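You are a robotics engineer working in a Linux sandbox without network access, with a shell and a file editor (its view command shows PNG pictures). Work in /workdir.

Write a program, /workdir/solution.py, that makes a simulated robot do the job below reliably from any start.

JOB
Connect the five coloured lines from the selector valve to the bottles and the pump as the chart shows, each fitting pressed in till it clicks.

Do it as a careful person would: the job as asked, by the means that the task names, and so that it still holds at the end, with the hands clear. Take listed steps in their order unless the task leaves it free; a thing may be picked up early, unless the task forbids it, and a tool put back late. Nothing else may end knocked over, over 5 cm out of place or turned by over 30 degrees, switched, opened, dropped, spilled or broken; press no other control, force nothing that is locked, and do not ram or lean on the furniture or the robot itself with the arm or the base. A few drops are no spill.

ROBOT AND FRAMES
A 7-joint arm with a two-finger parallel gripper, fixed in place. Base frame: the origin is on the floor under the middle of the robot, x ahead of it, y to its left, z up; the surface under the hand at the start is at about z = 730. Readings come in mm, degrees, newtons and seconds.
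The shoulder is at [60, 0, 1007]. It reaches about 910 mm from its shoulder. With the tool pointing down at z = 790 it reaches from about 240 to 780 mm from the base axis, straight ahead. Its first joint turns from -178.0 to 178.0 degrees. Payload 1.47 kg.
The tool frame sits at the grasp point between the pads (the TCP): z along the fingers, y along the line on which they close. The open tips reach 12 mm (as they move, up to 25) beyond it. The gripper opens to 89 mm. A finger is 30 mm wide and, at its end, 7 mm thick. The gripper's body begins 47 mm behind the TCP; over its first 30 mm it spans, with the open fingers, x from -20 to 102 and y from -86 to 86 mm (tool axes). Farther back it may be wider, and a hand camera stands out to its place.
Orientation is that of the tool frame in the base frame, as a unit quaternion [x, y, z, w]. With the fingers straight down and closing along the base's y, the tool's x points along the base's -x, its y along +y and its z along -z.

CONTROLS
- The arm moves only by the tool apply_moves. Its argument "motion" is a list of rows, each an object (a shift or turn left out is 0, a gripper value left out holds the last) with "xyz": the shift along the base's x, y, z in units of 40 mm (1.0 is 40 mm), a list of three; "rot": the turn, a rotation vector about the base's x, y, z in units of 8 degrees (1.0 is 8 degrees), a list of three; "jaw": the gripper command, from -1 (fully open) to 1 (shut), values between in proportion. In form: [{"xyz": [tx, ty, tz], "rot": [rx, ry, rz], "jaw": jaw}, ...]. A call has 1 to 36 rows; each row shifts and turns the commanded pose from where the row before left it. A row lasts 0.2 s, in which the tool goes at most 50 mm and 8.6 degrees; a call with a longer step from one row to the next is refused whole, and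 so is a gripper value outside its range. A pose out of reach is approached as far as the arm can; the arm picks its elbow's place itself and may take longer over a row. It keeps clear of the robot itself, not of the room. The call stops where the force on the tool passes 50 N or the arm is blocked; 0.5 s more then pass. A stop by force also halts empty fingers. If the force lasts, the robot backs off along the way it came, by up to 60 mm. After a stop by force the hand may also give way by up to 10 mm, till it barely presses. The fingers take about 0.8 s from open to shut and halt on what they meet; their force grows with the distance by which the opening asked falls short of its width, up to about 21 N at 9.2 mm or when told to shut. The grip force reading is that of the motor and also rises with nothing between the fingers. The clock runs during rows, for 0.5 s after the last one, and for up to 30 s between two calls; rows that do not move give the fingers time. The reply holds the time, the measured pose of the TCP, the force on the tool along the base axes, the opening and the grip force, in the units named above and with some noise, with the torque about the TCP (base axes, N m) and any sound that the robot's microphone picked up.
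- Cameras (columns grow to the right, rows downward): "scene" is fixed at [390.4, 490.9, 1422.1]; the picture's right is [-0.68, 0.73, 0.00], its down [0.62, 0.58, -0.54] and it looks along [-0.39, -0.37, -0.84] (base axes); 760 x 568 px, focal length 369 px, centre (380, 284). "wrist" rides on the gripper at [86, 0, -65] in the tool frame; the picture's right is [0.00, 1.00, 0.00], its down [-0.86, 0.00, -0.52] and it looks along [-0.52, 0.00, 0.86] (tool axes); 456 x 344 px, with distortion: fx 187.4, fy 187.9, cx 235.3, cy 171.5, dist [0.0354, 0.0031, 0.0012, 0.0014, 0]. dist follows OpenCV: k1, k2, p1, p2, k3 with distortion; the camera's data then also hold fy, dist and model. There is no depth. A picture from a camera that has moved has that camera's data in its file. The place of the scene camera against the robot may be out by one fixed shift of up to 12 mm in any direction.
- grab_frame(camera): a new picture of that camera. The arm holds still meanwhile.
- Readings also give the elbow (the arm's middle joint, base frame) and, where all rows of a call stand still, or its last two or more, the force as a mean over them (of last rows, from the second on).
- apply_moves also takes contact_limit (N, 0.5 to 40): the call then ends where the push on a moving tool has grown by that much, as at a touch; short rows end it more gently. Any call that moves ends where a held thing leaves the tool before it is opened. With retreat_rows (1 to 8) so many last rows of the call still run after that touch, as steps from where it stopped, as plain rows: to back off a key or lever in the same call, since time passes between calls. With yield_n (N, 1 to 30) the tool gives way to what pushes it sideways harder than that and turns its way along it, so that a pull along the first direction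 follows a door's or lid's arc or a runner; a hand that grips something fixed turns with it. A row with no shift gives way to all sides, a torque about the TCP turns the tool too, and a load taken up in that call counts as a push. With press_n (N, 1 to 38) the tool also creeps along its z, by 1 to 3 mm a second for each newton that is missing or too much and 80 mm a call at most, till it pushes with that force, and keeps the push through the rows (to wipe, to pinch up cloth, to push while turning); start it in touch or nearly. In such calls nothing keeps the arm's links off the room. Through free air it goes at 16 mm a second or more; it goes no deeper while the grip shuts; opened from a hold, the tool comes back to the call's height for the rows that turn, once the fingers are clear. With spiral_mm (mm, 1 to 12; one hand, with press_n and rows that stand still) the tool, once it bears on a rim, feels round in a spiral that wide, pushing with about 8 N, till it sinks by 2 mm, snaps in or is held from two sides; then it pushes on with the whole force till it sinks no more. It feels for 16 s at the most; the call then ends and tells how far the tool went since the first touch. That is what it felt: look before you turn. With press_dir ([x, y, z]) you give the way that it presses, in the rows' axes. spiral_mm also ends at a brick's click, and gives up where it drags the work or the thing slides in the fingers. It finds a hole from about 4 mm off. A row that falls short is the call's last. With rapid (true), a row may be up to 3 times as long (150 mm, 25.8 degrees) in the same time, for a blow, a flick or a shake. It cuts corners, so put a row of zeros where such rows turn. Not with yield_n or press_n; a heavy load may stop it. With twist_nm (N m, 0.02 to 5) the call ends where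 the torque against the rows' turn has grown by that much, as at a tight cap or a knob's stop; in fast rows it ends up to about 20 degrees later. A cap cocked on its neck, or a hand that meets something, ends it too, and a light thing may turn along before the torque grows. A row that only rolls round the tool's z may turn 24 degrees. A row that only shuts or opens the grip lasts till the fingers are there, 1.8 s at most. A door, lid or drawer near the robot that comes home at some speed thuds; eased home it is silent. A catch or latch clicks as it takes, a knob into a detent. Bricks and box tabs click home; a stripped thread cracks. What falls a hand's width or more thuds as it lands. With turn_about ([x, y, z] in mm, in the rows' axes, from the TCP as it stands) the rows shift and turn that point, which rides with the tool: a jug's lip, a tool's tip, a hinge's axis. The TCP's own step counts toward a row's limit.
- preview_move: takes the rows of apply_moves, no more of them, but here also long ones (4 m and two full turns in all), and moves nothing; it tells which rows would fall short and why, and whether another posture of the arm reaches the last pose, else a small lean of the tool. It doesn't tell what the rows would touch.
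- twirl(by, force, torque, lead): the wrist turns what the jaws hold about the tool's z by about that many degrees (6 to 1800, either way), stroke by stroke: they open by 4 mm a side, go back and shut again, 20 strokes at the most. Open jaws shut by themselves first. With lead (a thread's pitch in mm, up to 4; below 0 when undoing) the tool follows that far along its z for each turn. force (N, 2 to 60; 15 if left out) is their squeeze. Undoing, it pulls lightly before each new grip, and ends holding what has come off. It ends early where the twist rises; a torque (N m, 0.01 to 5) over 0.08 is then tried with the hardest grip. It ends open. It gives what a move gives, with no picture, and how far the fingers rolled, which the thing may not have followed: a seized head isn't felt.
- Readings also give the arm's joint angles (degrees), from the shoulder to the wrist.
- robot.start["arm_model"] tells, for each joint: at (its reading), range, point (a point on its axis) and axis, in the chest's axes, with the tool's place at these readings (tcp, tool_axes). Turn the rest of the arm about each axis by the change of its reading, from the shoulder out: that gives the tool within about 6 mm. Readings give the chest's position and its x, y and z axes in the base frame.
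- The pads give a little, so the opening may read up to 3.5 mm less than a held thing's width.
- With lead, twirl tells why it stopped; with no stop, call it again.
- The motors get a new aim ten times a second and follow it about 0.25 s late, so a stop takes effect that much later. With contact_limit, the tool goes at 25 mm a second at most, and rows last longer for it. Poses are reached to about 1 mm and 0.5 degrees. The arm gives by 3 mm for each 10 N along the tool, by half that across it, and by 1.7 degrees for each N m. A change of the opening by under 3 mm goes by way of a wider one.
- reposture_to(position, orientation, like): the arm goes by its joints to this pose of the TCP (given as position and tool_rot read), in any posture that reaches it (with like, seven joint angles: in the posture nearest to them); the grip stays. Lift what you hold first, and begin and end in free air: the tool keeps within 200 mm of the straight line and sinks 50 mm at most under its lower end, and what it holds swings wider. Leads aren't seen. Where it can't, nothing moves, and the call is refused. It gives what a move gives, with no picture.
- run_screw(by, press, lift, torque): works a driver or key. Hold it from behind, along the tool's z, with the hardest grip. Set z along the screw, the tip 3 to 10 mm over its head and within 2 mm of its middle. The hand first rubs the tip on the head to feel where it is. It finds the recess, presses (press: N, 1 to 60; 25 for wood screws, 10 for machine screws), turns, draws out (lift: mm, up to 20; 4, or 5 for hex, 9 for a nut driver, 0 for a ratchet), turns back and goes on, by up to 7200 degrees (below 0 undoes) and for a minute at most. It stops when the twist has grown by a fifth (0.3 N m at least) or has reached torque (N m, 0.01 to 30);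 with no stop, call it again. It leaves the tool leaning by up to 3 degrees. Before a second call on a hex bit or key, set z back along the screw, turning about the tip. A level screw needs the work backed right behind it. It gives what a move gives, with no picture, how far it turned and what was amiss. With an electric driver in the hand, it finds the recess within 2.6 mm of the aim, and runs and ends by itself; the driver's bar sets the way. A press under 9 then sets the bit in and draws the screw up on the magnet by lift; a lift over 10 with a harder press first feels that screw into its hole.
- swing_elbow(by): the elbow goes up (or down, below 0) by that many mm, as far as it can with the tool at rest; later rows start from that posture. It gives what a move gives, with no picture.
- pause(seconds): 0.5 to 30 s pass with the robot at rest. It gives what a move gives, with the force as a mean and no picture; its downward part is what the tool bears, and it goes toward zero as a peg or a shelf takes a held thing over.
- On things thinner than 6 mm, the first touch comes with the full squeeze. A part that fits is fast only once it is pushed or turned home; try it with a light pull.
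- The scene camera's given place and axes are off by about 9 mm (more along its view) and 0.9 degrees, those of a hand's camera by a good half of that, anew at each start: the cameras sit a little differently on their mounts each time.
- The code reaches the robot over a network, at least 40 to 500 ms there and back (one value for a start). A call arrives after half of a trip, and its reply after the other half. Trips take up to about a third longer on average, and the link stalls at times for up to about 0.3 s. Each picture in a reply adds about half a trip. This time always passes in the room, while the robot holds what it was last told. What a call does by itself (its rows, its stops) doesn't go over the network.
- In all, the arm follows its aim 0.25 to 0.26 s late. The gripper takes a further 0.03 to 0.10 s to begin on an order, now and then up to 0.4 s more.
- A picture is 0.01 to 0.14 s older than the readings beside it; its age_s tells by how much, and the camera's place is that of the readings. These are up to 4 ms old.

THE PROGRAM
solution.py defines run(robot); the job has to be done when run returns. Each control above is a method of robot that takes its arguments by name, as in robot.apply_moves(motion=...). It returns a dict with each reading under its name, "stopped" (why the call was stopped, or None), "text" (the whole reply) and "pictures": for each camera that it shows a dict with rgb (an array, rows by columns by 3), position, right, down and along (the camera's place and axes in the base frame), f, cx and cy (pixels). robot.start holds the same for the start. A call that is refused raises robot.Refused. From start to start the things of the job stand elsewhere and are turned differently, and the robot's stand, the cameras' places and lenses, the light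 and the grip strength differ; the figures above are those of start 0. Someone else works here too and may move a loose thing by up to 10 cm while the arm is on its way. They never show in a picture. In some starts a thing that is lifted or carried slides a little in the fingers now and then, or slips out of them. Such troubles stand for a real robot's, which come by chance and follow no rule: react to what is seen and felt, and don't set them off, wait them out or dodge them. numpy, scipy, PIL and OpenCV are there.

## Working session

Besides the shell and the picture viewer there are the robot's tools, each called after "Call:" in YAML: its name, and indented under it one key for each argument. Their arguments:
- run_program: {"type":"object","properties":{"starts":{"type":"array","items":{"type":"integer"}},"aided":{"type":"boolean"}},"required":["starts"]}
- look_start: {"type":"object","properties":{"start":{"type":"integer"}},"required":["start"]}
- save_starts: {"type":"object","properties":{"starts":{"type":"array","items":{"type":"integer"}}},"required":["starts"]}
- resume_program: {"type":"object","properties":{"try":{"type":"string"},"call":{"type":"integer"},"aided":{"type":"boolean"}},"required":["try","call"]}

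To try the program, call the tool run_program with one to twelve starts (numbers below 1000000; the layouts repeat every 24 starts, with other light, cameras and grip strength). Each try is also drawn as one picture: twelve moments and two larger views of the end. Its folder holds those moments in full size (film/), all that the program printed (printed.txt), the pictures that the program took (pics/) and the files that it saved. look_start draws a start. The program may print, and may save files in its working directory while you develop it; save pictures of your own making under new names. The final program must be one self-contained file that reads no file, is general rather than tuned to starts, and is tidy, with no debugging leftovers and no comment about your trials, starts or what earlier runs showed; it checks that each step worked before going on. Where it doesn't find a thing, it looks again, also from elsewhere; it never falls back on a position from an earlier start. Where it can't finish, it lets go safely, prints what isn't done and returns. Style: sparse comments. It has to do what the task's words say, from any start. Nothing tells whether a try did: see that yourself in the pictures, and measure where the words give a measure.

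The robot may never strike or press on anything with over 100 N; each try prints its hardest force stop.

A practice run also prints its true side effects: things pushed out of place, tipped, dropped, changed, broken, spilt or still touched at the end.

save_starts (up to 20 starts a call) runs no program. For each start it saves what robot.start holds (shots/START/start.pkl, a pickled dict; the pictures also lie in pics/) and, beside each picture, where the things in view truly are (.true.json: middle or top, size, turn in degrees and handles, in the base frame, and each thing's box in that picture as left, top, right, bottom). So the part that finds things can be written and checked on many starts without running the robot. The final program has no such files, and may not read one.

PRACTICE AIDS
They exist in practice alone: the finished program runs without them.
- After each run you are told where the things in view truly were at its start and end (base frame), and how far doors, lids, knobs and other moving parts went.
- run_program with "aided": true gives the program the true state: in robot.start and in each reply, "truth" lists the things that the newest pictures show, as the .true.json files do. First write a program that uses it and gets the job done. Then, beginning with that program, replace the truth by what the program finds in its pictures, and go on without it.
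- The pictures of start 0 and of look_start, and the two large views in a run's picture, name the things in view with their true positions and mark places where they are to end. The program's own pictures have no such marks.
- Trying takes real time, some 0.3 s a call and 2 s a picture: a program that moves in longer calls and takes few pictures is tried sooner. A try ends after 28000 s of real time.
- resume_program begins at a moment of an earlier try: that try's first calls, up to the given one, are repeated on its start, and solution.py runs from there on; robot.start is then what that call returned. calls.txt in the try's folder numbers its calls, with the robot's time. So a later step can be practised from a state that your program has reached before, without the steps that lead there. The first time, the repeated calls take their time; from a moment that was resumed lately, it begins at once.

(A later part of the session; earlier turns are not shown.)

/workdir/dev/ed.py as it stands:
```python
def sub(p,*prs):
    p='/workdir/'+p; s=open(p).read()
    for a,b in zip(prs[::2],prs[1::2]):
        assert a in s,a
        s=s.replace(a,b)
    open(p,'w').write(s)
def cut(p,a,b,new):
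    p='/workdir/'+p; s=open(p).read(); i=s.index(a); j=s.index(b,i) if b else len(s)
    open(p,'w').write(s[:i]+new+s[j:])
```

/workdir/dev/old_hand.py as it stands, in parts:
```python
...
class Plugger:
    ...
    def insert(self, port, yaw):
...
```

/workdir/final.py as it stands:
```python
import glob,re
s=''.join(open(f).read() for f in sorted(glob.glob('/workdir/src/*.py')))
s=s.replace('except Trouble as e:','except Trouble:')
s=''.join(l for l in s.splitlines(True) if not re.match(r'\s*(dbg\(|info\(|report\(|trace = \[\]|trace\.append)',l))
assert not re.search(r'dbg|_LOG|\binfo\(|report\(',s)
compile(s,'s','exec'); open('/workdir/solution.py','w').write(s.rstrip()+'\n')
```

```bash
cd /workdir && sed -n 1030,1570p solution.py
```

```text
    return port.point + height * UP - tool_axes(*stance) @ held.tip, stance


def doubles_back(line, index):
    """True if the line comes back over this point of itself; taken there, it would wind round a finger."""
    return (apart(line[index + 5:], line[index]) < 16).any()


@dataclass(eq=False)
class Move:
    """A fitting, its port and that of its other end, how the fingers take it, and the stops on the way."""
    fitting: Fitting
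    port: Port
    partner: Port
    grip: tuple
    stops: list
    cost: float


class Planner:
    """Chooses which fitting goes where, and by a way that leaves the line's other end easy to pick up."""

    def __init__(self, arm, bench, survey):
        self.arm, self.bench, self.survey = arm, bench, survey
        self.balls = np.vstack([finger_balls(AJAR), hand_balls(AJAR)])
        # Where the lines lie at first there is certainly table.
        lying = np.vstack(list(survey.tubes.values())) @ turn(bench.yaw * UP)
        low, high = np.percentile(lying, (1, 99), axis=0)
        self.zone = Block(turn(bench.yaw * UP) @ (low + high) / 2, TABLE, 0, (high - low)[:2] / 2 + (0, 30), bench.yaw)

    def room(self, position, stance, clutter=()):
        return clearance(self.arm.blocks + list(clutter), self.balls, position, tool_axes(*stance))

    def clear(self, stops, least=12, clutter=()):
        return all(self.room(*pose, clutter) > least for pose in waypoints(stops, 20, 8))

    def merit(self, colour, spots, anchor):
        """How well a fitting could be picked up at each spot, with its tube leading toward the anchor."""
        line = spots[:, None] + unit(at_height(anchor - spots, 0))[:, None] * np.array([0, 20, 70, 120])[:, None]
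        tall = np.min([block.beside(line) for block in self.bench.blocks if block.top > TABLE + 20], 0)
        tall = np.minimum(tall, self.survey.hanging.beside(line))
        margin = np.minimum((tall - (40, 45, 50, 30)).min(1), -self.zone.beside(spots) - 10)
        free = KDTree(self.survey.others(colour)[:, :2]).query(line[:, :2, :2])[0].min(1)
        return np.minimum(margin, 35 + 0.1 * margin) + 0.8 * np.minimum(free, 30)

    def best_spot(self, colour, anchor, distance, former):
        spots = at_height(anchor + distance * heading(np.arange(0, 360, 2)), TABLE + BODY_R)
        return spots[(self.merit(colour, spots, anchor) - 0.1 * np.abs(apart(spots, former) - 130)).argmax()]

    def grasp(self, fitting, grips, original=None):
        """The first of the grips that leaves the hand room, and a cost; the grip is None if none does."""
        poses = [grasp_pose(fitting, grip) for grip in grips]
        clutter = self.survey.clutter(original or fitting)
        rooms = [min(self.room(p + UP * h, s, clutter) for h in (0, 30, 60, 100)) for p, s in poses]
        best = int(np.argmax(np.minimum(rooms, 5)))
        body = fitting.centre + np.outer((-12, -6, 0, 6), fitting.axis)
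        covered = self.survey.cover(fitting.colour, body + BODY_R * UP) > 0.15 or self.survey.hanging.beside(body).min() < 28
        if rooms[best] < (-1 if original else 1) or covered and not original:
            return None, np.inf
        position, stance = poses[best]
        heels = position + np.array([(10, y, FINGER_TIP) for y in (-16, -10, 10, 16)]) @ tool_axes(*stance).T
        underfoot = apart(self.survey.others(fitting.colour)[:, None], heels).min() < 6
        return grips[best], 2 * max(8 - rooms[best], 0) + 12 * underfoot

    def plug_yaws(self, held, port):
        """Directions from which hand and arm can get at the port, best first."""
        blocks, rated = self.arm.blocks, []
        for yaw in self.bench.yaw + np.arange(-70, 36, 7):
            position, stance = over_port(held, port, yaw, -NOSE)
            axes = tool_axes(*stance)
            taller = [block for block in blocks if block.top > port.point[2] + 2]
            room = min(clearance(taller, finger_balls(AJAR), position, axes) + 3,
                       clearance(blocks, hand_balls(AJAR), position, axes))
            strain = self.arm.kinematics.postures(position, axes, blocks)[1] if room > 3 else []
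            if len(strain):
                rated.append((min(strain) / 20 - min(room, 13) + 0.03 * abs(yaw - self.bench.yaw), yaw))
        return [yaw for _, yaw in sorted(rated)]

    def run_in(self, held, port):
        """The last stops before a port: the hand tips up, in the arm's plane or the port's, and comes in from the front."""
        for yaw, back in itertools.product(self.plug_yaws(held, port)[:5], (90, 60, 30, 0)):
            end = over_port(held, port, yaw, 10)
            fronts = end[0] - back * heading(yaw) + np.outer(range(12, 140, 15), UP)
            outward, pitch = self.arm.outward(fronts[0]), end[1][1]
            for tipped in ((outward, pitch, 0), (outward, min(pitch, 58), 0), (yaw, pitch, 0)):
                stances = np.array([(tipped[0], 25, 0), tipped, end[1]])
                stops = next(filter(self.clear, ([(front, stance) for stance in stances] for front in fronts)), None)
                if stops and self.arm.can_pass(stops + [end]):
                    return stops + [end]
        return []

    def detours(self, lifted, towing):
        """Pairs of stops to choose from. By way of a high first stop, a line can be turned end for end."""
        def grid(*ticks):
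            points = np.array([self.bench.place(*p) for p in itertools.product(*ticks)])
            return points[np.abs(apart(points, self.arm.kinematics.shoulder) - 510) < 210]

        def upright(points):
            return np.outer(self.arm.outward(points), (1, 0, 0))

        lows = grid(range(-320, -90, 35), range(-385, 386, 35), (80, 150, 220))
        highs = grid((-290, -255, -220), range(-240, 241, 60), [390])[:None if towing else 0]
        firsts = np.repeat(highs, len(lows), 0)
        seconds = np.tile(lows, (len(highs) + 1, 1))
        return [(np.vstack([(lifted[0] + lows) / 2, firsts]), np.vstack([(lifted[1] + upright(lows)) / 2, upright(firsts)])),
                (seconds, upright(seconds))]

    def towing(self, held, poses, spots, pinned):
        """Where the other end gets to as the hand goes through the poses, how far it is dragged, and the most slack."""
        dragged = slack = 0.0
        rise = np.degrees(np.arcsin(held.axis[2]))
        for position, stance in poses:
            ahead, pitch = heading(stance[..., 0]), np.radians(stance[..., 1:2])
            slope = pitch + np.radians(rise)
            bend = position + ahead * (FINGER_TIP * np.sin(pitch) + STUB * np.cos(slope)) + UP * (0.8 * STUB * np.sin(slope) - 15)
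            height, distance = (bend - spots)[:, 2], apart(bend, spots) + 1e-6
            far, near = (np.sqrt(np.maximum(length ** 2 - height ** 2, 1)) for length in (TAUT, SLACK))
            dragged, slack = dragged + np.maximum(distance - far, 0), np.maximum(slack, TAUT - np.hypot(height, distance))
            if not pinned:
                spots = spots + at_height(spots - bend, 0) * (np.clip(distance, near, far) / distance - 1)[:, None]
        return spots, dragged, slack

    def move(self, fitting, port, partner):
        """The best way to take a fitting to a port; None if there is none."""
        arm, survey = self.arm, self.survey
        grips = LOW_GRIPS if port.kind == "valve" else HIGH_GRIPS
        grips = [grip for grip in grips if arm.postures(*grasp_pose(fitting, grip)).size]
        grip, cost = self.grasp(fitting, grips) if grips else (None, np.inf)
        if grip is None:
            return None
        position, stance = grasp_pose(fitting, grip)
        stance[0] = arm.natural(stance[0], position)
        held = fitting.in_tool(position, tool_axes(*stance))
        run_in = self.run_in(held, port)
        if not run_in:
            return None
        lifted = (position + 45 * UP, stance)
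        vias = self.detours(lifted, not partner.plugged)
        stops = [lifted] + vias + run_in
        poses = [(p + (q - p) * share, s + (t - s) * share) for (p, s), (q, t) in zip(stops, stops[1:])
                 for share in np.linspace(0.1, 1, 10)]
        costs = 0.03 * sum(np.linalg.norm(q - p, axis=-1) for (p, _), (q, _) in zip(stops, stops[1:]))
        if partner.plugged:
            _, dragged, _ = self.towing(held, poses, np.tile(partner.point + STUB * UP, (len(costs), 1)), True)
            costs += dragged + np.maximum(np.linalg.norm(vias[1][0] - partner.point, axis=1) - 280, 0)
        else:
            other = [f.centre for f in survey.fittings[fitting.colour] if f is not fitting]
            start = other[0] if other else np.vstack([fitting.centre, survey.tubes[fitting.colour]])[-1]
            spots, dragged, slack = self.towing(held, poses, np.tile(at_height(start, TABLE + BODY_R), (len(costs), 1)), False)
            tube = vias[1][0] + (spots - vias[1][0]) * np.linspace(0.1, 0.9, 9)[:, None, None]
            snags = np.min([block.distance(tube) for block in self.bench.blocks], (0, 1)) < 15
            # Where an end comes down is hard to foresee if it has to turn round.
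            turned = np.abs(wrap(bearing(vias[0][0] - start) - bearing(vias[1][0] - vias[0][0]))) > 110
            costs += 0.6 * np.maximum(slack - 50, 0) + 0.03 * dragged + 40 * snags + 25 * turned * (vias[0][0][:, 2] > TABLE + 300)
            costs -= self.merit(fitting.colour, spots, port.point)
            cost += 40 * (survey.cover(fitting.colour, survey.tubes[fitting.colour]) > 0.12) + 25 * (port.kind == "valve")
        least = min(12, self.room(*lifted, [survey.hanging]) - 1)
        for _ in range(40):
            index = costs.argmin()
            stops = [lifted] + [(p[index], s[index]) for p, s in vias] + run_in
            if (self.clear(stops[:3], least, [survey.hanging]) and self.clear(stops[2:4])
                    and arm.can_pass([(position, stance)] + stops)):
                return Move(fitting, port, partner, grip, stops, cost + costs[index])
            costs += sum(weight * (p == p[index]).all(1) for weight, (p, _) in zip((5, 100), vias))
        return None

    def pinch(self, colour, line, clutter, tried):
        """The first point of a line that the hand can get at to pinch it, as its index and the pose."""
        arm, others = self.arm, self.survey.others(colour)
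        ports = np.array([port.point for port in self.bench.ports])
        for index in [2] * bool(self.survey.fittings[colour]) + list(range(8, len(line) - 2, 2)):
            point = line[index] if line[index, 2] > TABLE + 9 else at_height(line[index], TABLE + TUBE_R)
            if (np.linalg.norm(np.vstack([others, *tried]) - point, axis=1).min() < 20 or doubles_back(line, index)
                    or np.linalg.norm(ports + BODY * UP - point, axis=1).min() < STUB or self.survey.hanging.beside(point) < 28):
                continue
            along = bearing(line[index + 2] - line[index - 2])
            rolls = (0, 25, -25) if point[2] > TABLE + 12 else (0, 6, -6)
            swings = (0, 25, -25) if index > 2 else (0, 10, -10)
            for roll, swing, pitch, back in itertools.product(rolls, swings, (0, 20, -20), (0, 180)):
                stance = np.array([arm.natural(along + swing + back, point), pitch, roll])
                axes = tool_axes(*stance)
                position = point - axes @ (-0.6 * np.sign(pitch) * FINGER_HALF, 0, 0.6 * FINGER_TIP)
                position[2] = max(position[2], TABLE + 0.2 + np.abs(axes[2]) @ (FINGER_HALF, AJAR / 2 + 7, FINGER_TIP))
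                if (all(self.room(position + h * UP, stance, clutter) > 3 for h in range(0, 150, 20))
                        and arm.way_to(position + 30 * UP, stance)):
                    return index, position, stance
        return None


class Hand:
    """Picks fittings up, presses them into ports, and pulls lines into the open."""

    def __init__(self, arm, camera, planner):
        self.arm, self.camera, self.planner = arm, camera, planner
        self.held, self.idle, self.ways_in = None, arm.force, {}

    def pick(self, fitting, grip, later=()):
        arm, planner = self.arm, self.planner
        position, stance = grasp_pose(fitting, grip)
        arm.jaws(AJAR)
        arm.follow(arm.way_to(at_height(position + 60 * fitting.axis, TABLE + 190), stance * (1, 0, 0))
                   or arm.way_to(at_height(position, TABLE + 190), stance))
        views = [self.camera.look()]
        seen = fit_fitting(fitting, views, ())
        if seen.quality < 0.45 or apart(seen.centre, fitting.centre) > 8:
            raise Trouble("the fitting is no longer where it was seen")
        arm.follow(arm.way_to(position + 35 * UP, stance, later))
        views.append(self.camera.look())
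        seen = fit_fitting(fitting, views, ())
        if apart(seen.centre, fitting.centre) < 3:
            seen = fit_fitting(fitting, views + planner.survey.views, planner.bench.blocks)
        if seen.quality < 0.45 or apart(seen.centre, fitting.centre) > 8 or planner.grasp(seen, [grip], fitting)[0] is None:
            raise Trouble("the fitting is no longer where it was seen")
        position, stance = grasp_pose(seen, grip)
        stance[0] = arm.stance[0] + wrap(stance[0] - arm.stance[0])
        if arm.glide(position + 5 * UP, stance, pace=5, contact_limit=6) or np.linalg.norm(arm.force) > 6:
            raise Trouble("the fingers came down on something")
        arm.settle_at(position, stance)
        arm.jaws(0)
        held = seen.in_tool(arm.position, arm.axes)
        if abs(arm.opening - 2 * BODY_R) < 2:
            self.held = Fitting(held.colour, held.centre * (1, 0, 1), unit(held.axis * (1, 0, 1)))
            arm.trail = []
            arm.glide(position + 25 * UP, pace=8)
        self.check_grip()

    def check_grip(self):
        if abs(self.arm.opening - 2 * BODY_R) >= 2:
            raise Trouble("the fingers do not hold the fitting well")

    def plug(self, move):
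        arm, port = self.arm, move.port
        self.pick(move.fitting, move.grip, move.stops)
        arm.follow(arm.route(move.stops[:-1], move.stops[-1:]), holding=True)
        self.check_grip()
        yaw = move.stops[-1][1][0]
        if arm.glide(*over_port(self.held, port, yaw, 10), pace=12):
            raise Trouble("the hand was held up on its way")
        self.seat(port, yaw)
        self.held, port.plugged = None, True
        self.ways_in[port] = move.stops[3:-1] + [(arm.position, arm.stance)]
        self.release()
        # A tug at the tube draws its other end partly out.
        tugged, arm.strain = arm.strain > 4.5, 0.0
        if tugged and move.partner.plugged:
            self.press_again(move.partner)

    def press_again(self, port):
        """Goes back to a seated fitting by the way that it came, and presses it home."""
        arm = self.arm
        first, *stops, (position, stance) = self.ways_in[port]
        stops.append((position - 50 * tool_axes(*stance)[:, 2], stance))
        arm.follow(arm.way_to(*first, stops))
        arm.follow(arm.route(stops, [(position, stance)]))
        if not self.slip_to(position + 3 * UP):
            raise Trouble("the hand was held up on its way")
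        arm.jaws(0)
        self.check_grip()
        self.ease(self.idle + 13 * UP)
        self.ease(self.idle + UP)
        self.release()

    def seat(self, port, yaw):
        """Feels for the hole around where it should be, and presses the fitting in."""
        position, stance = over_port(self.held, port, yaw, 0)
        light = 14 if port.kind == "valve" else 20
        grid = [(1.5 * i - 0.6, 1.7 * (j + i % 2 / 2)) for i in range(-4, 5) for j in range(-3, 3)]
        for along, across in sorted(grid, key=lambda g: np.hypot(g[0] + 0.4, 1.8 * g[1]))[:17]:
            aim = position + along * heading(yaw) + across * heading(yaw + 90)
            for side in (0, 75, -75, 180, 30, None):
                clicked, sunk, jump = self.press(aim, stance, 26 if side is None else light)
                # A fitting jumps home as it clicks, unless a tube is caught under its shoulder.
                if clicked and (jump > 2.4 or side is None) and self.holds_fast(3 if side is None else 0.5):
                    return
                self.withdraw(aim)
                if sunk < 4 or side is None:
                    break
                self.clear_port(aim, heading(yaw + side))
        raise Trouble("the fitting did not go in")

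    def press(self, aim, stance, force):
        """Pushes down in steps; tells if it clicked, and how far it sank since the first touch and in the last two steps."""
        arm = self.arm
        arm.settle_at(aim + 2.5 * UP, stance)
        arm.sounds, self.idle, touched, depths = "", arm.force, np.inf, [0.0, 0.0]
        for _ in range(22):
            push = arm.force - self.idle
            stopped = arm.shift(np.array([0.2 * push[0], 0.2 * push[1], -2.0]))
            push, depth = arm.force - self.idle, aim[2] - arm.position[2]
            depths.append(depth)
            if push[2] > 1.2:
                touched = min(touched, depth)
            if "snap" in arm.sounds or push[2] > (force if depth - touched > 0.8 else 6.5):
                break
            if stopped or min(depth, touched) > 0.7 * NOSE or depth > 1.5 * NOSE:
                self.withdraw(aim)
                raise Trouble("the fitting has shifted in the fingers")
        return "snap" in arm.sounds, depth - touched, depth - depths[-3]

    def holds_fast(self, play):
        """Tries the fitting with a light pull, and presses it home again."""
        arm = self.arm
        self.ease(self.idle + UP)
        seat = arm.position[2]
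        self.ease(self.idle - 3.5 * UP)
        if arm.position[2] > seat + 4 or "pop" in arm.sounds:
            return False
        self.ease(self.idle + 12 * UP)
        home = arm.position[2] < seat + play
        self.ease(self.idle + UP)
        return home

    def withdraw(self, aim):
        self.ease(self.idle)
        self.arm.glide(at_height(self.arm.position, aim[2] + 5), pace=6)
        self.check_grip()

    def clear_port(self, aim, side):
        """Ploughs tubes off the port with the fitting's nose, and lifts its own tube so that it settles anew."""
        arm = self.arm
        loops = ([aim + reach * side + height * UP for height in (0, 70, 8)] + [aim + 8 * UP] for reach in (28, 21, 14))
        loop = next((loop for loop in loops if self.planner.clear([(point, arm.stance) for point in loop], 1)), [aim])
        arm.settle_at(aim + 0.5 * UP)
        for _ in range(40):
            if (loop[0] - arm.position) @ side < 1:
                break
            arm.shift(0.7 * UP - 0.3 * side if np.linalg.norm(arm.force - self.idle) > 1.8 else 1.5 * side)
        for point in loop[1:]:
            arm.glide(point, pace=5, contact_limit=4)
        self.check_grip()

    def release(self):
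        """Backs away from a seated fitting, and feels for a way out if a tube is looped round a finger."""
        arm = self.arm
        _, side, along = arm.axes.T
        slack = arm.position - 14 * along + 2 * UP
        arm.jaws(AJAR)
        for way in (-46 * along, 90 * UP, 75 * UP + 45 * side, 75 * UP - 45 * side, 60 * (UP - along)):
            arm.glide(slack, pace=5)
            if self.slip_to(slack + way):
                break

    def slip_to(self, goal):
        """Moves gently; False if something keeps pulling at the hand."""
        for _ in range(8):
            if not self.arm.glide(goal, pace=5, contact_limit=3):
                break
            if np.linalg.norm(self.arm.force) > 2.5:
                return False
        return True

    def ease(self, goal):
        """Moves until the force on the tool is about the goal."""
        for _ in range(8):
            excess = self.arm.force - goal
            if np.linalg.norm(excess) < 1.8:
                break
            self.arm.shift(np.clip(excess * (0.15, 0.15, 0.45), -5, 5))

    def put_back(self):
        self.arm.retrace()
        self.arm.glide(at_height(self.arm.position, TABLE + 33), pace=6, contact_limit=8)

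    def let_go(self):
        self.arm.jaws(AJAR)
        self.held = None
        self.arm.glide(self.arm.position - 45 * self.arm.axes[:, 2], pace=10)

    def fetch(self, line, pinch, anchor, spot, end_seen):
        """Pinches a line and brings its first end to the spot; an end that is not seen is lifted well clear."""
        arm = self.arm
        index, position, stance = pinch
        arm.jaws(AJAR)
        arm.travel(position + 30 * UP, stance)
        arm.glide(position, pace=6, contact_limit=10)
        arm.jaws(0)
        if arm.opening < 1:
            raise Trouble("the fingers missed the line")
        traced = np.inf if end_seen else (len(line) - index) * STRIDE + np.linalg.norm(line[-1] - anchor) - 30
        leash = max(min(traced, TUBE - index * STRIDE), 50)
        loose = max(TUBE - leash, 20)
        back = heading(bearing(anchor - spot))
        swing = wrap(bearing(back) - bearing(line[index + 2] - line[index - 2]))
        aside = np.clip(arm.stance[0] + swing - arm.outward(spot), -150, 150)

        def within_leash(point, height):
            rise = np.clip(TABLE + height - anchor[2], -0.8 * leash, 0.8 * leash)
            reach = min(apart(point, anchor), np.sqrt(leash ** 2 - rise ** 2))
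            return anchor + reach * heading(bearing(point - anchor)) + rise * UP

        def route(yaw):
            stops, turned = [(arm.position + 5 * UP, arm.stance)], np.array([yaw, 0, 0])
            if loose > 140 or not end_seen:
                stops += [(within_leash(position, 130 + loose), arm.stance * (1, 0, 0)), (within_leash(spot, 130 + loose), turned)]
            for height in np.arange(36 + 0.15 * loose, 130 + loose, 15):
                goal = within_leash(spot + 0.7 * loose * back, height)
                low = [(goal, stops[-1][1]), (goal, turned)]
                if self.planner.clear(stops[-1:] + low, 2):
                    return arm.route(stops + low)
            return arm.route(stops)

        arm.glide(arm.position + 25 * UP, pace=8)
        arm.follow(next(filter(None, (route(arm.outward(spot) + share * aside) for share in (1, 0.7, 0.3))), []))
        self.let_go()


class Job:
    """Looks, does the next thing, and looks again until every line is connected."""

    def __init__(self, arm):
        self.arm, self.camera = arm, Camera(arm)
        self.bench = Bench(arm, self.camera)
        self.setbacks, self.misses, self.tried = dict.fromkeys(COLOURS, 0), [], []
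        survey = self.look_over()
        if not all(survey.fittings.values()):
            survey = self.look_over(widely=True)
        if not any(survey.fittings.values()):
            raise Trouble("the lines were not found")
        self.planner = Planner(arm, self.bench, survey)
        self.hand = Hand(arm, self.camera, self.planner)

    def ports(self, colour):
        return [port for port in self.bench.ports if port.colour == colour]

    def open_lines(self):
        return [colour for colour in COLOURS if not all(port.plugged for port in self.ports(colour))]

    def look_over(self, widely=False):
        bench = self.bench
        aims = [(-225, 150, 360, 20), (-215, 0, 385, 5), (-225, -150, 360, 20)]
        if (self.arm.position - bench.valve) @ heading(bench.yaw + 90) < 0:
            aims.reverse()
        if widely:
            aims += [(-200, -310, 400, 15), (-20, -170, 440, 28), (0, 50, 440, 28), (-120, 290, 420, 25)]
        aims = [(bench.place(ahead, left), far, bench.yaw, pitch) for ahead, left, far, pitch in aims]
        views = list(self.camera.tour(aims))
        if len(views) < 2:
            self.arm.straighten()
            views = list(self.camera.tour(aims))
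        if len(views) < 2:
            raise Trouble("the arm cannot get to where it sees the bench")
        for port in bench.ports:
            if port.plugged and sum(locate_port(view, port.kind, port.point, 2) is not None for view in views) > 1:
                port.plugged = False
        self.arm.blocks = bench.blocks + [Block(port.point, port.point[2] + BODY + CONE, BODY_R)
                                          for port in bench.ports if port.plugged]
        free_ends = {colour: sum(not port.plugged for port in self.ports(colour)) for colour in self.open_lines()}
        return Survey(views, bench, free_ends)

    def next_lines(self):
        """A line that is half done; else those whose valve ports are farthest back, since a fitting bars the way past it."""
        lines = [colour for colour in self.open_lines() if self.setbacks[colour] < 10]
        depth = {colour: self.ports(colour)[0].point @ heading(self.bench.yaw) for colour in lines}
        return ([colour for colour in lines if any(port.plugged for port in self.ports(colour))][:1]
                or [colour for colour in lines if depth[colour] > max(depth.values()) - 35])

    def anchor(self, colour, end):
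        """What holds a line's other end in place, and how far from it this end likes to lie."""
        plugged = [port.point for port in self.ports(colour) if port.plugged]
        return (plugged[0], 285) if plugged else (end, TUBE)

    def best_move(self, lines):
        survey = self.planner.survey
        fittings = [fitting for colour in lines for fitting in survey.fittings[colour] if self.missed(fitting) < 2]
        if min(self.setbacks[colour] for colour in lines) < 3:
            fittings = [fitting for fitting in fittings if not doubles_back(survey.line_from(fitting), 2)]
        else:
            # As a last resort the hand may brush hanging tubes aside.
            survey.hanging = Cloud([])
        moves = [self.planner.move(fitting, port, partner) for fitting in fittings
                 for port, partner in itertools.permutations(self.ports(fitting.colour)) if not port.plugged]
        return min(filter(None, moves), key=self.reluctance, default=None)

    def missed(self, fitting):
        return sum(apart(fitting.centre, spot) < 15 for spot in self.misses)

    def reluctance(self, move):
        fitting = move.fitting
        return move.cost + 10 * self.setbacks[fitting.colour] + 60 * self.missed(fitting) + 300 * max(0.72 - fitting.quality, 0)

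    def step(self, lines):
        move = self.best_move(lines)
        if not move:
            self.planner.survey = self.look_over(widely=True)
            move = self.best_move(lines)
        colour = move.fitting.colour if move else min(lines, key=self.setbacks.get)
        try:
            if move:
                self.hand.plug(move)
                return
            self.bring_out(colour)
        except Trouble as trouble:
            print(f"{colour} line: {trouble}")
            if move:
                self.misses.append(move.fitting.centre)
            if self.hand.held and self.arm.opening > 1:
                self.hand.put_back()
            self.hand.let_go()
        self.setbacks[colour] += 1

    def bring_out(self, colour):
        """Moves an end that cannot be grasped for plugging into the open."""
        planner, survey = self.planner, self.planner.survey
        ends, options = survey.fittings[colour], []
        lines = [survey.line_from(end) for end in ends]
        if not ends:
            tube = survey.whole_tube(colour)
            lines = [max(tube, tube[::-1], key=lambda line: np.linalg.norm(line[0] - self.anchor(colour, self.bench.valve)[0]))]
        for line in lines:
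            anchor, distance = self.anchor(colour, line[-1])
            pinch = planner.pinch(colour, line, survey.clutter(*ends), self.tried) or planner.pinch(colour, line, [], self.tried)
            if pinch:
                options.append((line, pinch, anchor, planner.best_spot(colour, anchor, distance, line[0])))
        if not options:
            self.misses, self.tried = [], []
            raise Trouble("there is no room to get hold of it")
        line, pinch, anchor, spot = min(options, key=lambda option: option[1][0])
        self.tried.append(line[pinch[0]])
        self.hand.fetch(line, pinch, anchor, spot, bool(ends))

    def work(self):
        for _ in range(40):
            lines = self.next_lines()
            if not lines:
                break
            self.step(lines)
            self.planner.survey = self.look_over(widely=not self.open_lines())


def run(robot):
    arm, job = Arm(robot), None
    try:
        job = Job(arm)
        job.work()
    except (Trouble, robot.Refused) as trouble:
        print(f"Stopped: {trouble}")
        arm.jaws(AJAR)
    left = job.open_lines() if job else COLOURS
    print(f"Not connected: the {', '.join(left)} line(s)." if left else "All five lines are connected.")
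```

```bash
cd /workdir && grep -n "scatter" src/*.py && grep -n "end for end" src/*.py && cat dev/sum.sh && python3 - <<'E'
import ast,re,collections
s=open('solution.py').read()
t=ast.parse(s)
# unused functions / attributes / locals
names=collections.Counter(re.findall(r'[A-Za-z_]\w*',s))
for n in ast.walk(t):
    if isinstance(n,(ast.FunctionDef,ast.ClassDef)) and names[n.name]<2: print('unused def',n.name)
for f in ast.walk(t):
    if isinstance(f,ast.FunctionDef):
        st={x.id for x in ast.walk(f) if isinstance(x,ast.Name) and isinstance(x.ctx,ast.Store)}|{a.arg for a in f.args.args}
        ld={x.id for x in ast.walk(f) if isinstance(x,ast.Name) and isinstance(x.ctx,ast.Load)}
        u=st-ld-{'_','self'}
        if u: print(f.name,u)
st={x.attr for x in ast.walk(t) if isinstance(x,ast.Attribute) and isinstance(x.ctx,ast.Store)}
ld={x.attr for x in ast.walk(t) if isinstance(x,ast.Attribute) and isinstance(x.ctx,ast.Load)}
print('attrs',st-ld)
for n in t.body:
    if isinstance(n,ast.Assign):
        for x in ast.walk(n.targets[0]):
            if isinstance(x,ast.Name) and names[x.id]<2: print('const',x.id)
print(max(map(len,s.splitlines())))
E
```

```text
src/70_bench.py:57:                scatter = adjust(self.camera, self.ports, self.sightings)
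src/70_bench.py:58:                dbg('calib', len(self.sightings), round(scatter, 3), self.camera.mount - self.camera.nominal, self.valve, round(apart(self.valve, self.ports[0].point), 2))
src/70_bench.py:59:                if good >= 4 and scatter < 0.5:
src/70_bench.py:84:                scatter = adjust(self.camera, self.ports, self.sightings)
src/70_bench.py:85:                dbg('calib', len(self.sightings), round(scatter, 3), self.camera.mount - self.camera.nominal, self.valve, round(apart(self.valve, self.ports[0].point), 2))
src/75_plan.py:107:        """Pairs of stops to choose from. By way of a high first stop, a line can be turned end for end."""
#!/bin/bash
# compact summary of runs
for r in "$@"; do echo "== $r"; python3 - $r <<'P'
import sys,re
L=open(sys.argv[1]+'/dbg.txt').read().split('\n'); o=[];
ch=sum(' chart ' in l for l in L); lab=[l.split()[-1] for l in L if ' label ' in l]
print(' chart views',ch,'labels',' '.join(lab), L[-2].split('] ')[-1])
for l in L:
    t=l.split('] ',1)[-1]; h=l.split('] ')[0]+']'
    if t.startswith('MOVE'): w=t.split(); o.append(f"| {w[1][0]}{w[2][0].upper()}")
    elif t.startswith('grasp'):
        n=[float(x) for x in re.findall(r'-?\d+\.?\d*',t)]; f=sum(x*x for x in n[3:6])**.5
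        if f>6 or not 12<=n[6]<=13.3: o.append(f"g{n[6]}/{f:.0f}N")
    elif t.startswith('press'): o.append('p')
    elif t.startswith('tour'): o.append('t')
    elif re.match('TROUBLE|REFUSED|stopped|UNPL|tour|pinch|false|inhand!',t) or (t.startswith('heard') and 'snap' not in t): o.append(f"\n   {h} {t[:130]}\n  ")
print(' ',' '.join(o).replace('\n   \n','\n').replace('p p','pp').replace('p p','pp'))
P
done
unused def run
seek_single_ports {'scatter'}
attrs set()
133
```

```bash
cd /workdir && python3 - <<'E'
import sys; sys.path.insert(0,'dev')
from ed import *
p='src/70_bench.py'
L=open(p).read().split('\n')
L[83]=L[83].replace('scatter = ','')
L[84]=L[84].replace(' round(scatter, 3),','')
open(p,'w').write('\n'.join(L))
sub('src/75_plan.py','"""Pairs of stops to choose from. By way of a high first stop, a line can be turned end for end."""','"""Pairs of stops to choose from. A high first stop lifts the whole line off the table."""')
E
sed -n 80,88p src/70_bench.py; python3 final.py; cp solution.py dev/final_a.py; md5sum solution.py
```

```text
                new = min(apart(port.point, known.point) for known in self.ports) > 30
                if new and (port.point - self.valve) @ heading(self.yaw) < 50 and len(self.ports) < 2 * len(words):
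                    self.inspect(port, view, words)
            if len(self.ports) == 2 * len(words):
                adjust(self.camera, self.ports, self.sightings)
                dbg('calib', len(self.sightings), self.camera.mount - self.camera.nominal, self.valve, round(apart(self.valve, self.ports[0].point), 2))
                dbg([(p.colour, ((p.point - self.valve) @ turn(self.yaw * UP)).round(1).tolist()) for p in self.ports[5:]])
                return
        raise Trouble("the bottles and the pump were not all found")
3f4c1ef3646cff02d09cc1a6aa98c002  solution.py
```

Call:
run_program:
  starts: [4104,4105,4106,4107,4108,4109,4110,4111]

```text
start 4104: the program ran to its end; ended at 1319 s after 982 calls; force stops 0; side effects: none; picture: runs/048_start4104/film.png
truly, at the start (base frame, mm): red line middle [60.0, 425.0, 732.0]; red fitting middle [-88.0, 559.0, 736.0], turned 48.0 degrees; red fitting middle [208.0, 290.0, 736.0], turned 48.0 degrees; white line middle [133.0, 443.0, 732.0]; white fitting middle [-15.0, 577.0, 736.0], turned 48.0 degrees; white fitting middle [282.0, 309.0, 736.0], turned 48.0 degrees; yellow line middle [102.0, 498.0, 732.0]; yellow fitting middle [-40.0, 639.0, 736.0], turned 45.0 degrees; yellow fitting middle [243.0, 356.0, 736.0], turned 45.0 degrees; blue line middle [136.0, 515.0, 732.0]; blue fitting middle [-5.0, 657.0, 736.0], turned 45.0 degrees; blue fitting middle [278.0, 374.0, 736.0], turned 45.0 degrees; green line middle [151.0, 562.0, 732.0]; green fitting middle [7.0, 701.0, 736.0], turned 46.0 degrees; green fitting middle [294.0, 422.0, 736.0], turned 46.0 degrees; tip rack middle [569.0, 279.0, 757.0], turned -45.0 degrees
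truly, at the end (base frame, mm): red line middle [254.0, 672.0, 871.0]; red fitting middle [155.0, 685.0, 850.0], turned 68.0 degrees; red fitting middle [220.0, 631.0, 800.0], turned -113.0 degrees; white line middle [315.0, 599.0, 875.0]; white fitting middle [264.0, 624.0, 800.0], turned 67.0 degrees; white fitting middle [286.0, 489.0, 840.0], turned -141.0 degrees; yellow line middle [356.0, 470.0, 865.0]; yellow fitting middle [271.0, 580.0, 800.0], turned 53.0 degrees; yellow fitting middle [353.0, 339.0, 850.0], turned -169.0 degrees; blue line middle [147.0, 678.0, 817.0]; blue fitting middle [95.0, 745.0, 850.0], turned 68.0 degrees; blue fitting middle [199.0, 592.0, 800.0], turned -75.0 degrees; green line middle [315.0, 491.0, 820.0]; green fitting middle [373.0, 453.0, 850.0], turned 54.0 degrees; green fitting middle [231.0, 560.0, 800.0], turned 97.0 degrees; manifold cover middle [-25.0, 902.0, 739.0], turned -45.0 degrees
All five lines are connected.

start 4105: the program ran to its end; ended at 1479 s after 1097 calls; force stops 0; side effects: none; picture: runs/048_start4105/film.png
truly, at the start (base frame, mm): red line middle [202.0, 430.0, 732.0]; red fitting middle [339.0, 284.0, 736.0], turned 43.0 degrees; white line middle [225.0, 463.0, 732.0]; white fitting middle [367.0, 322.0, 736.0], turned 45.0 degrees; yellow line middle [243.0, 498.0, 732.0]; yellow fitting middle [385.0, 356.0, 736.0], turned 45.0 degrees; blue line middle [278.0, 515.0, 732.0]; blue fitting middle [419.0, 374.0, 736.0], turned 45.0 degrees; green line middle [292.0, 557.0, 732.0]; green fitting middle [437.0, 420.0, 736.0], turned 47.0 degrees; tip rack middle [711.0, 279.0, 757.0], turned -45.0 degrees
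truly, at the end (base frame, mm): red line middle [373.0, 647.0, 859.0]; red fitting middle [296.0, 685.0, 850.0], turned 67.0 degrees; red fitting middle [361.0, 631.0, 800.0], turned -120.0 degrees; white line middle [470.0, 586.0, 884.0]; white fitting middle [405.0, 624.0, 800.0], turned 53.0 degrees; white fitting middle [428.0, 489.0, 840.0], turned -142.0 degrees; yellow line middle [470.0, 461.0, 846.0]; yellow fitting middle [412.0, 580.0, 800.0], turned 51.0 degrees; yellow fitting middle [494.0, 338.0, 851.0], turned -79.0 degrees; blue line middle [285.0, 685.0, 818.0]; blue fitting middle [236.0, 745.0, 850.0], turned 67.0 degrees; blue fitting middle [341.0, 592.0, 800.0], turned -37.0 degrees; green line middle [447.0, 487.0, 813.0]; green fitting middle [514.0, 453.0, 850.0], turned 68.0 degrees; green fitting middle [372.0, 560.0, 800.0], turned 91.0 degrees; manifold cover middle [117.0, 902.0, 739.0], turned -45.0 degrees
All five lines are connected.

start 4106: the program ran to its end; ended at 1310 s after 980 calls; force stops 0; side effects: none; picture: runs/048_start4106/film.png
truly, at the start (base frame, mm): red line middle [156.0, 410.0, 732.0]; red fitting middle [14.0, 552.0, 736.0], turned 45.0 degrees; red fitting middle [297.0, 269.0, 736.0], turned 45.0 degrees; white line middle [218.0, 373.0, 732.0]; white fitting middle [91.0, 527.0, 736.0], turned 40.0 degrees; white fitting middle [346.0, 220.0, 736.0], turned 40.0 degrees; yellow line middle [189.0, 459.0, 733.0]; yellow fitting middle [49.0, 603.0, 736.0], turned 44.0 degrees; yellow fitting middle [334.0, 322.0, 737.0], turned 47.0 degrees; blue line middle [240.0, 422.0, 732.0]; blue fitting middle [118.0, 580.0, 736.0], turned 38.0 degrees; blue fitting middle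 [362.0, 263.0, 736.0], turned 38.0 degrees; green line middle [273.0, 504.0, 732.0]; green fitting middle [135.0, 649.0, 736.0], turned 44.0 degrees; green fitting middle [411.0, 359.0, 736.0], turned 44.0 degrees; tip rack middle [675.0, 244.0, 757.0], turned -45.0 degrees
truly, at the end (base frame, mm): red line middle [358.0, 609.0, 874.0]; red fitting middle [261.0, 650.0, 850.0], turned 67.0 degrees; red fitting middle [326.0, 596.0, 800.0], turned -164.0 degrees; white line middle [391.0, 543.0, 854.0]; white fitting middle [370.0, 589.0, 800.0], turned 9.0 degrees; white fitting middle [393.0, 453.0, 840.0], turned -148.0 degrees; yellow line middle [459.0, 441.0, 865.0]; yellow fitting middle [377.0, 545.0, 800.0], turned 84.0 degrees; yellow fitting middle [459.0, 303.0, 850.0], turned -169.0 degrees; blue line middle [252.0, 644.0, 817.0]; blue fitting middle [201.0, 710.0, 850.0], turned 66.0 degrees; blue fitting middle [305.0, 556.0, 800.0], turned -89.0 degrees; green line middle [426.0, 455.0, 822.0]; green fitting middle [337.0, 524.0, 800.0], turned -50.0 degrees; green fitting middle [479.0, 418.0, 850.0], turned -127.0 degrees; manifold cover middle [81.0, 866.0, 739.0], turned -45.0 degrees
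All five lines are connected.

start 4107: the program ran to its end; ended at 1714 s after 1071 calls; force stops 0; side effects: none; picture: runs/048_start4107/film.png
truly, at the start (base frame, mm): red line middle [138.0, 409.0, 732.0]; red fitting middle [8.0, 560.0, 736.0], turned 41.0 degrees; red fitting middle [269.0, 258.0, 736.0], turned 41.0 degrees; white line middle [262.0, 456.0, 733.0]; white fitting middle [153.0, 624.0, 736.0], turned 37.0 degrees; white fitting middle [364.0, 284.0, 736.0], turned 32.0 degrees; yellow line middle [161.0, 459.0, 732.0]; yellow fitting middle [32.0, 612.0, 736.0], turned 40.0 degrees; yellow fitting middle [290.0, 307.0, 736.0], turned 40.0 degrees; blue line middle [206.0, 516.0, 732.0]; blue fitting middle [66.0, 657.0, 736.0], turned 44.0 degrees; blue fitting middle [346.0, 377.0, 736.0], turned 36.0 degrees; green line middle [237.0, 559.0, 732.0]; green fitting middle [104.0, 709.0, 736.0], turned 42.0 degrees; green fitting middle [369.0, 410.0, 736.0], turned 42.0 degrees
truly, at the end (base frame, mm): red line middle [324.0, 672.0, 876.0]; red fitting middle [225.0, 685.0, 850.0], turned 69.0 degrees; red fitting middle [290.0, 631.0, 800.0], turned -120.0 degrees; white line middle [336.0, 574.0, 822.0]; white fitting middle [357.0, 489.0, 840.0], turned 38.0 degrees; white fitting middle [335.0, 624.0, 801.0], turned 113.0 degrees; yellow line middle [428.0, 470.0, 860.0]; yellow fitting middle [341.0, 580.0, 800.0], turned 49.0 degrees; yellow fitting middle [423.0, 339.0, 850.0], turned -169.0 degrees; blue line middle [218.0, 677.0, 816.0]; blue fitting middle [165.0, 745.0, 850.0], turned 66.0 degrees; blue fitting middle [270.0, 592.0, 800.0], turned -81.0 degrees; green line middle [368.0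, 482.0, 828.0]; green fitting middle [301.0, 560.0, 803.0], turned -133.0 degrees; green fitting middle [443.0, 453.0, 850.0], turned -122.0 degrees; manifold cover middle [46.0, 902.0, 739.0], turned -45.0 degrees
All five lines are connected.

start 4108: the program ran to its end; ended at 1509 s after 1036 calls; force stops 0; side effects: none; picture: runs/048_start4108/film.png
truly, at the start (base frame, mm): red line middle [148.0, 445.0, 732.0]; red fitting middle [1.0, 581.0, 736.0], turned 47.0 degrees; red fitting middle [296.0, 310.0, 736.0], turned 48.0 degrees; white line middle [112.0, 502.0, 732.0]; white fitting middle [253.0, 361.0, 736.0], turned 43.0 degrees; yellow line middle [137.0, 527.0, 732.0]; yellow fitting middle [281.0, 389.0, 736.0], turned 48.0 degrees; blue line middle [172.0, 551.0, 732.0]; blue fitting middle [313.0, 409.0, 736.0], turned 45.0 degrees; green line middle [196.0, 600.0, 732.0]; green fitting middle [62.0, 748.0, 736.0], turned 42.0 degrees; green fitting middle [331.0, 452.0, 736.0], turned 42.0 degrees
truly, at the end (base frame, mm): red line middle [267.0, 685.0, 857.0]; red fitting middle [190.0, 721.0, 850.0], turned 68.0 degrees; red fitting middle [255.0, 667.0, 800.0], turned -112.0 degrees; white line middle [365.0, 619.0, 886.0]; white fitting middle [300.0, 660.0, 800.0], turned 9.0 degrees; white fitting middle [322.0, 524.0, 840.0], turned -133.0 degrees; yellow line middle [393.0, 509.0, 860.0]; yellow fitting middle [306.0, 616.0, 800.0], turned 52.0 degrees; yellow fitting middle [388.0, 374.0, 850.0], turned -161.0 degrees; blue line middle [180.0, 721.0, 823.0]; blue fitting middle [130.0, 781.0, 850.0], turned 69.0 degrees; blue fitting middle [235.0, 627.0, 800.0], turned -74.0 degrees;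 green line middle [350.0, 542.0, 860.0]; green fitting middle [266.0, 595.0, 800.0], turned 9.0 degrees; green fitting middle [408.0, 489.0, 850.0], turned -122.0 degrees; line chart middle [565.0, 757.0, 863.0], turned -26.0 degrees
All five lines are connected.

start 4109: the program ran to its end; ended at 1662 s after 990 calls; force stops 0; side effects: none; picture: runs/048_start4109/film.png
truly, at the start (base frame, mm): red line middle [168.0, 441.0, 732.0]; red fitting middle [33.0, 589.0, 736.0], turned 42.0 degrees; red fitting middle [303.0, 294.0, 736.0], turned 42.0 degrees; white line middle [255.0, 425.0, 732.0]; white fitting middle [122.0, 573.0, 736.0], turned 42.0 degrees; white fitting middle [389.0, 276.0, 736.0], turned 42.0 degrees; yellow line middle [224.0, 498.0, 732.0]; yellow fitting middle [81.0, 637.0, 736.0], turned 46.0 degrees; yellow fitting middle [367.0, 358.0, 736.0], turned 46.0 degrees; blue line middle [259.0, 519.0, 732.0]; blue fitting middle [113.0, 655.0, 736.0], turned 47.0 degrees; blue fitting middle [406.0, 383.0, 736.0], turned 47.0 degrees; green line middle [304.0, 551.0, 732.0]; green fitting middle [167.0, 697.0, 736.0], turned 43.0 degrees; green fitting middle [442.0, 406.0, 736.0], turned 43.0 degrees
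truly, at the end (base frame, mm): red line middle [373.0, 647.0, 851.0]; red fitting middle [296.0, 685.0, 850.0], turned 68.0 degrees; red fitting middle [361.0, 632.0, 800.0], turned -120.0 degrees; white line middle [425.0, 594.0, 864.0]; white fitting middle [406.0, 625.0, 800.0], turned 8.0 degrees; white fitting middle [428.0, 489.0, 840.0], turned -140.0 degrees; yellow line middle [439.0, 452.0, 835.0]; yellow fitting middle [412.0, 580.0, 800.0], turned 52.0 degrees; yellow fitting middle [494.0, 339.0, 850.0], turned -78.0 degrees; blue line middle [284.0, 686.0, 820.0]; blue fitting middle [236.0, 745.0, 850.0], turned 67.0 degrees; blue fitting middle [341.0, 592.0, 800.0], turned -36.0 degrees; green line middle [462.0, 506.0, 858.0]; green fitting middle [514.0, 453.0, 850.0], turned 56.0 degrees; green fitting middle [372.0, 560.0, 800.0], turned -179.0 degrees; manifold cover middle [117.0, 902.0, 739.0], turned -45.0 degrees
All five lines are connected.

start 4110: the program ran to its end; ended at 1463 s after 1025 calls; force stops 0; side effects: none; picture: runs/048_start4110/film.png
truly, at the start (base frame, mm): red line middle [-6.0, 476.0, 732.0]; red fitting middle [-154.0, 610.0, 736.0], turned 48.0 degrees; red fitting middle [143.0, 342.0, 736.0], turned 48.0 degrees; white line middle [79.0, 451.0, 732.0]; white fitting middle [-62.0, 592.0, 736.0], turned 45.0 degrees; white fitting middle [221.0, 311.0, 736.0], turned 45.0 degrees; yellow line middle [77.0, 513.0, 732.0]; yellow fitting middle [-59.0, 659.0, 736.0], turned 43.0 degrees; yellow fitting middle [214.0, 367.0, 736.0], turned 43.0 degrees; blue line middle [101.0, 551.0, 732.0]; blue fitting middle [-40.0, 692.0, 736.0], turned 45.0 degrees; blue fitting middle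 [243.0, 409.0, 736.0], turned 45.0 degrees; green line middle [138.0, 590.0, 732.0]; green fitting middle [-3.0, 731.0, 736.0], turned 45.0 degrees; green fitting middle [279.0, 448.0, 736.0], turned 45.0 degrees
truly, at the end (base frame, mm): red line middle [195.0, 685.0, 848.0]; red fitting middle [120.0, 721.0, 850.0], turned 68.0 degrees; red fitting middle [184.0, 666.0, 800.0], turned -113.0 degrees; white line middle [298.0, 615.0, 870.0]; white fitting middle [228.0, 660.0, 800.0], turned 23.0 degrees; white fitting middle [251.0, 524.0, 840.0], turned -133.0 degrees; yellow line middle [318.0, 512.0, 875.0]; yellow fitting middle [235.0, 616.0, 800.0], turned 50.0 degrees; yellow fitting middle [317.0, 374.0, 850.0], turned -161.0 degrees; blue line middle [102.0, 721.0, 818.0]; blue fitting middle [59.0, 781.0, 850.0], turned 67.0 degrees; blue fitting middle [164.0, 627.0, 800.0], turned 67.0 degrees; green line middle [268.0, 542.0, 864.0]; green fitting middle [337.0, 488.0, 850.0], turned 48.0 degrees; green fitting middle [196.0, 595.0, 800.0], turned 108.0 degrees; line chart middle [495.0, 734.0, 863.0], turned -48.0 degrees
green line: the fitting slipped out of the fingers
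All five lines are connected.

start 4111: the program ran to its end; ended at 1583 s after 1006 calls; force stops 0; side effects: none; picture: runs/048_start4111/film.png
truly, at the start (base frame, mm): red line middle [115.0, 421.0, 732.0]; red fitting middle [-20.0, 568.0, 736.0], turned 43.0 degrees; red fitting middle [251.0, 274.0, 736.0], turned 43.0 degrees; white line middle [120.0, 483.0, 732.0]; white fitting middle [-21.0, 625.0, 736.0], turned 45.0 degrees; white fitting middle [262.0, 342.0, 736.0], turned 45.0 degrees; yellow line middle [146.0, 525.0, 732.0]; yellow fitting middle [3.0, 666.0, 736.0], turned 45.0 degrees; yellow fitting middle [288.0, 384.0, 736.0], turned 45.0 degrees; blue line middle [172.0, 551.0, 732.0]; blue fitting middle [30.0, 692.0, 736.0], turned 45.0 degrees; blue fitting middle [313.0, 409.0, 736.0], turned 45.0 degrees; green line middle [214.0, 584.0, 732.0]; green fitting middle [76.0, 729.0, 736.0], turned 44.0 degrees; green fitting middle [353.0, 440.0, 736.0], turned 44.0 degrees
truly, at the end (base frame, mm): red line middle [266.0, 686.0, 855.0]; red fitting middle [190.0, 720.0, 850.0], turned 69.0 degrees; red fitting middle [255.0, 667.0, 800.0], turned -113.0 degrees; white line middle [363.0, 622.0, 883.0]; white fitting middle [299.0, 660.0, 800.0], turned 53.0 degrees; white fitting middle [322.0, 524.0, 840.0], turned -133.0 degrees; yellow line middle [394.0, 508.0, 859.0]; yellow fitting middle [306.0, 616.0, 800.0], turned 55.0 degrees; yellow fitting middle [388.0, 374.0, 850.0], turned -161.0 degrees; blue line middle [173.0, 721.0, 816.0]; blue fitting middle [130.0, 781.0, 850.0], turned 68.0 degrees; blue fitting middle [235.0, 627.0, 800.0], turned 61.0 degrees; green line middle [342.0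, 535.0, 853.0]; green fitting middle [266.0, 595.0, 800.0], turned 8.0 degrees; green fitting middle [408.0, 489.0, 850.0], turned -116.0 degrees; line chart middle [550.0, 717.0, 863.0], turned -31.0 degrees
All five lines are connected.
```

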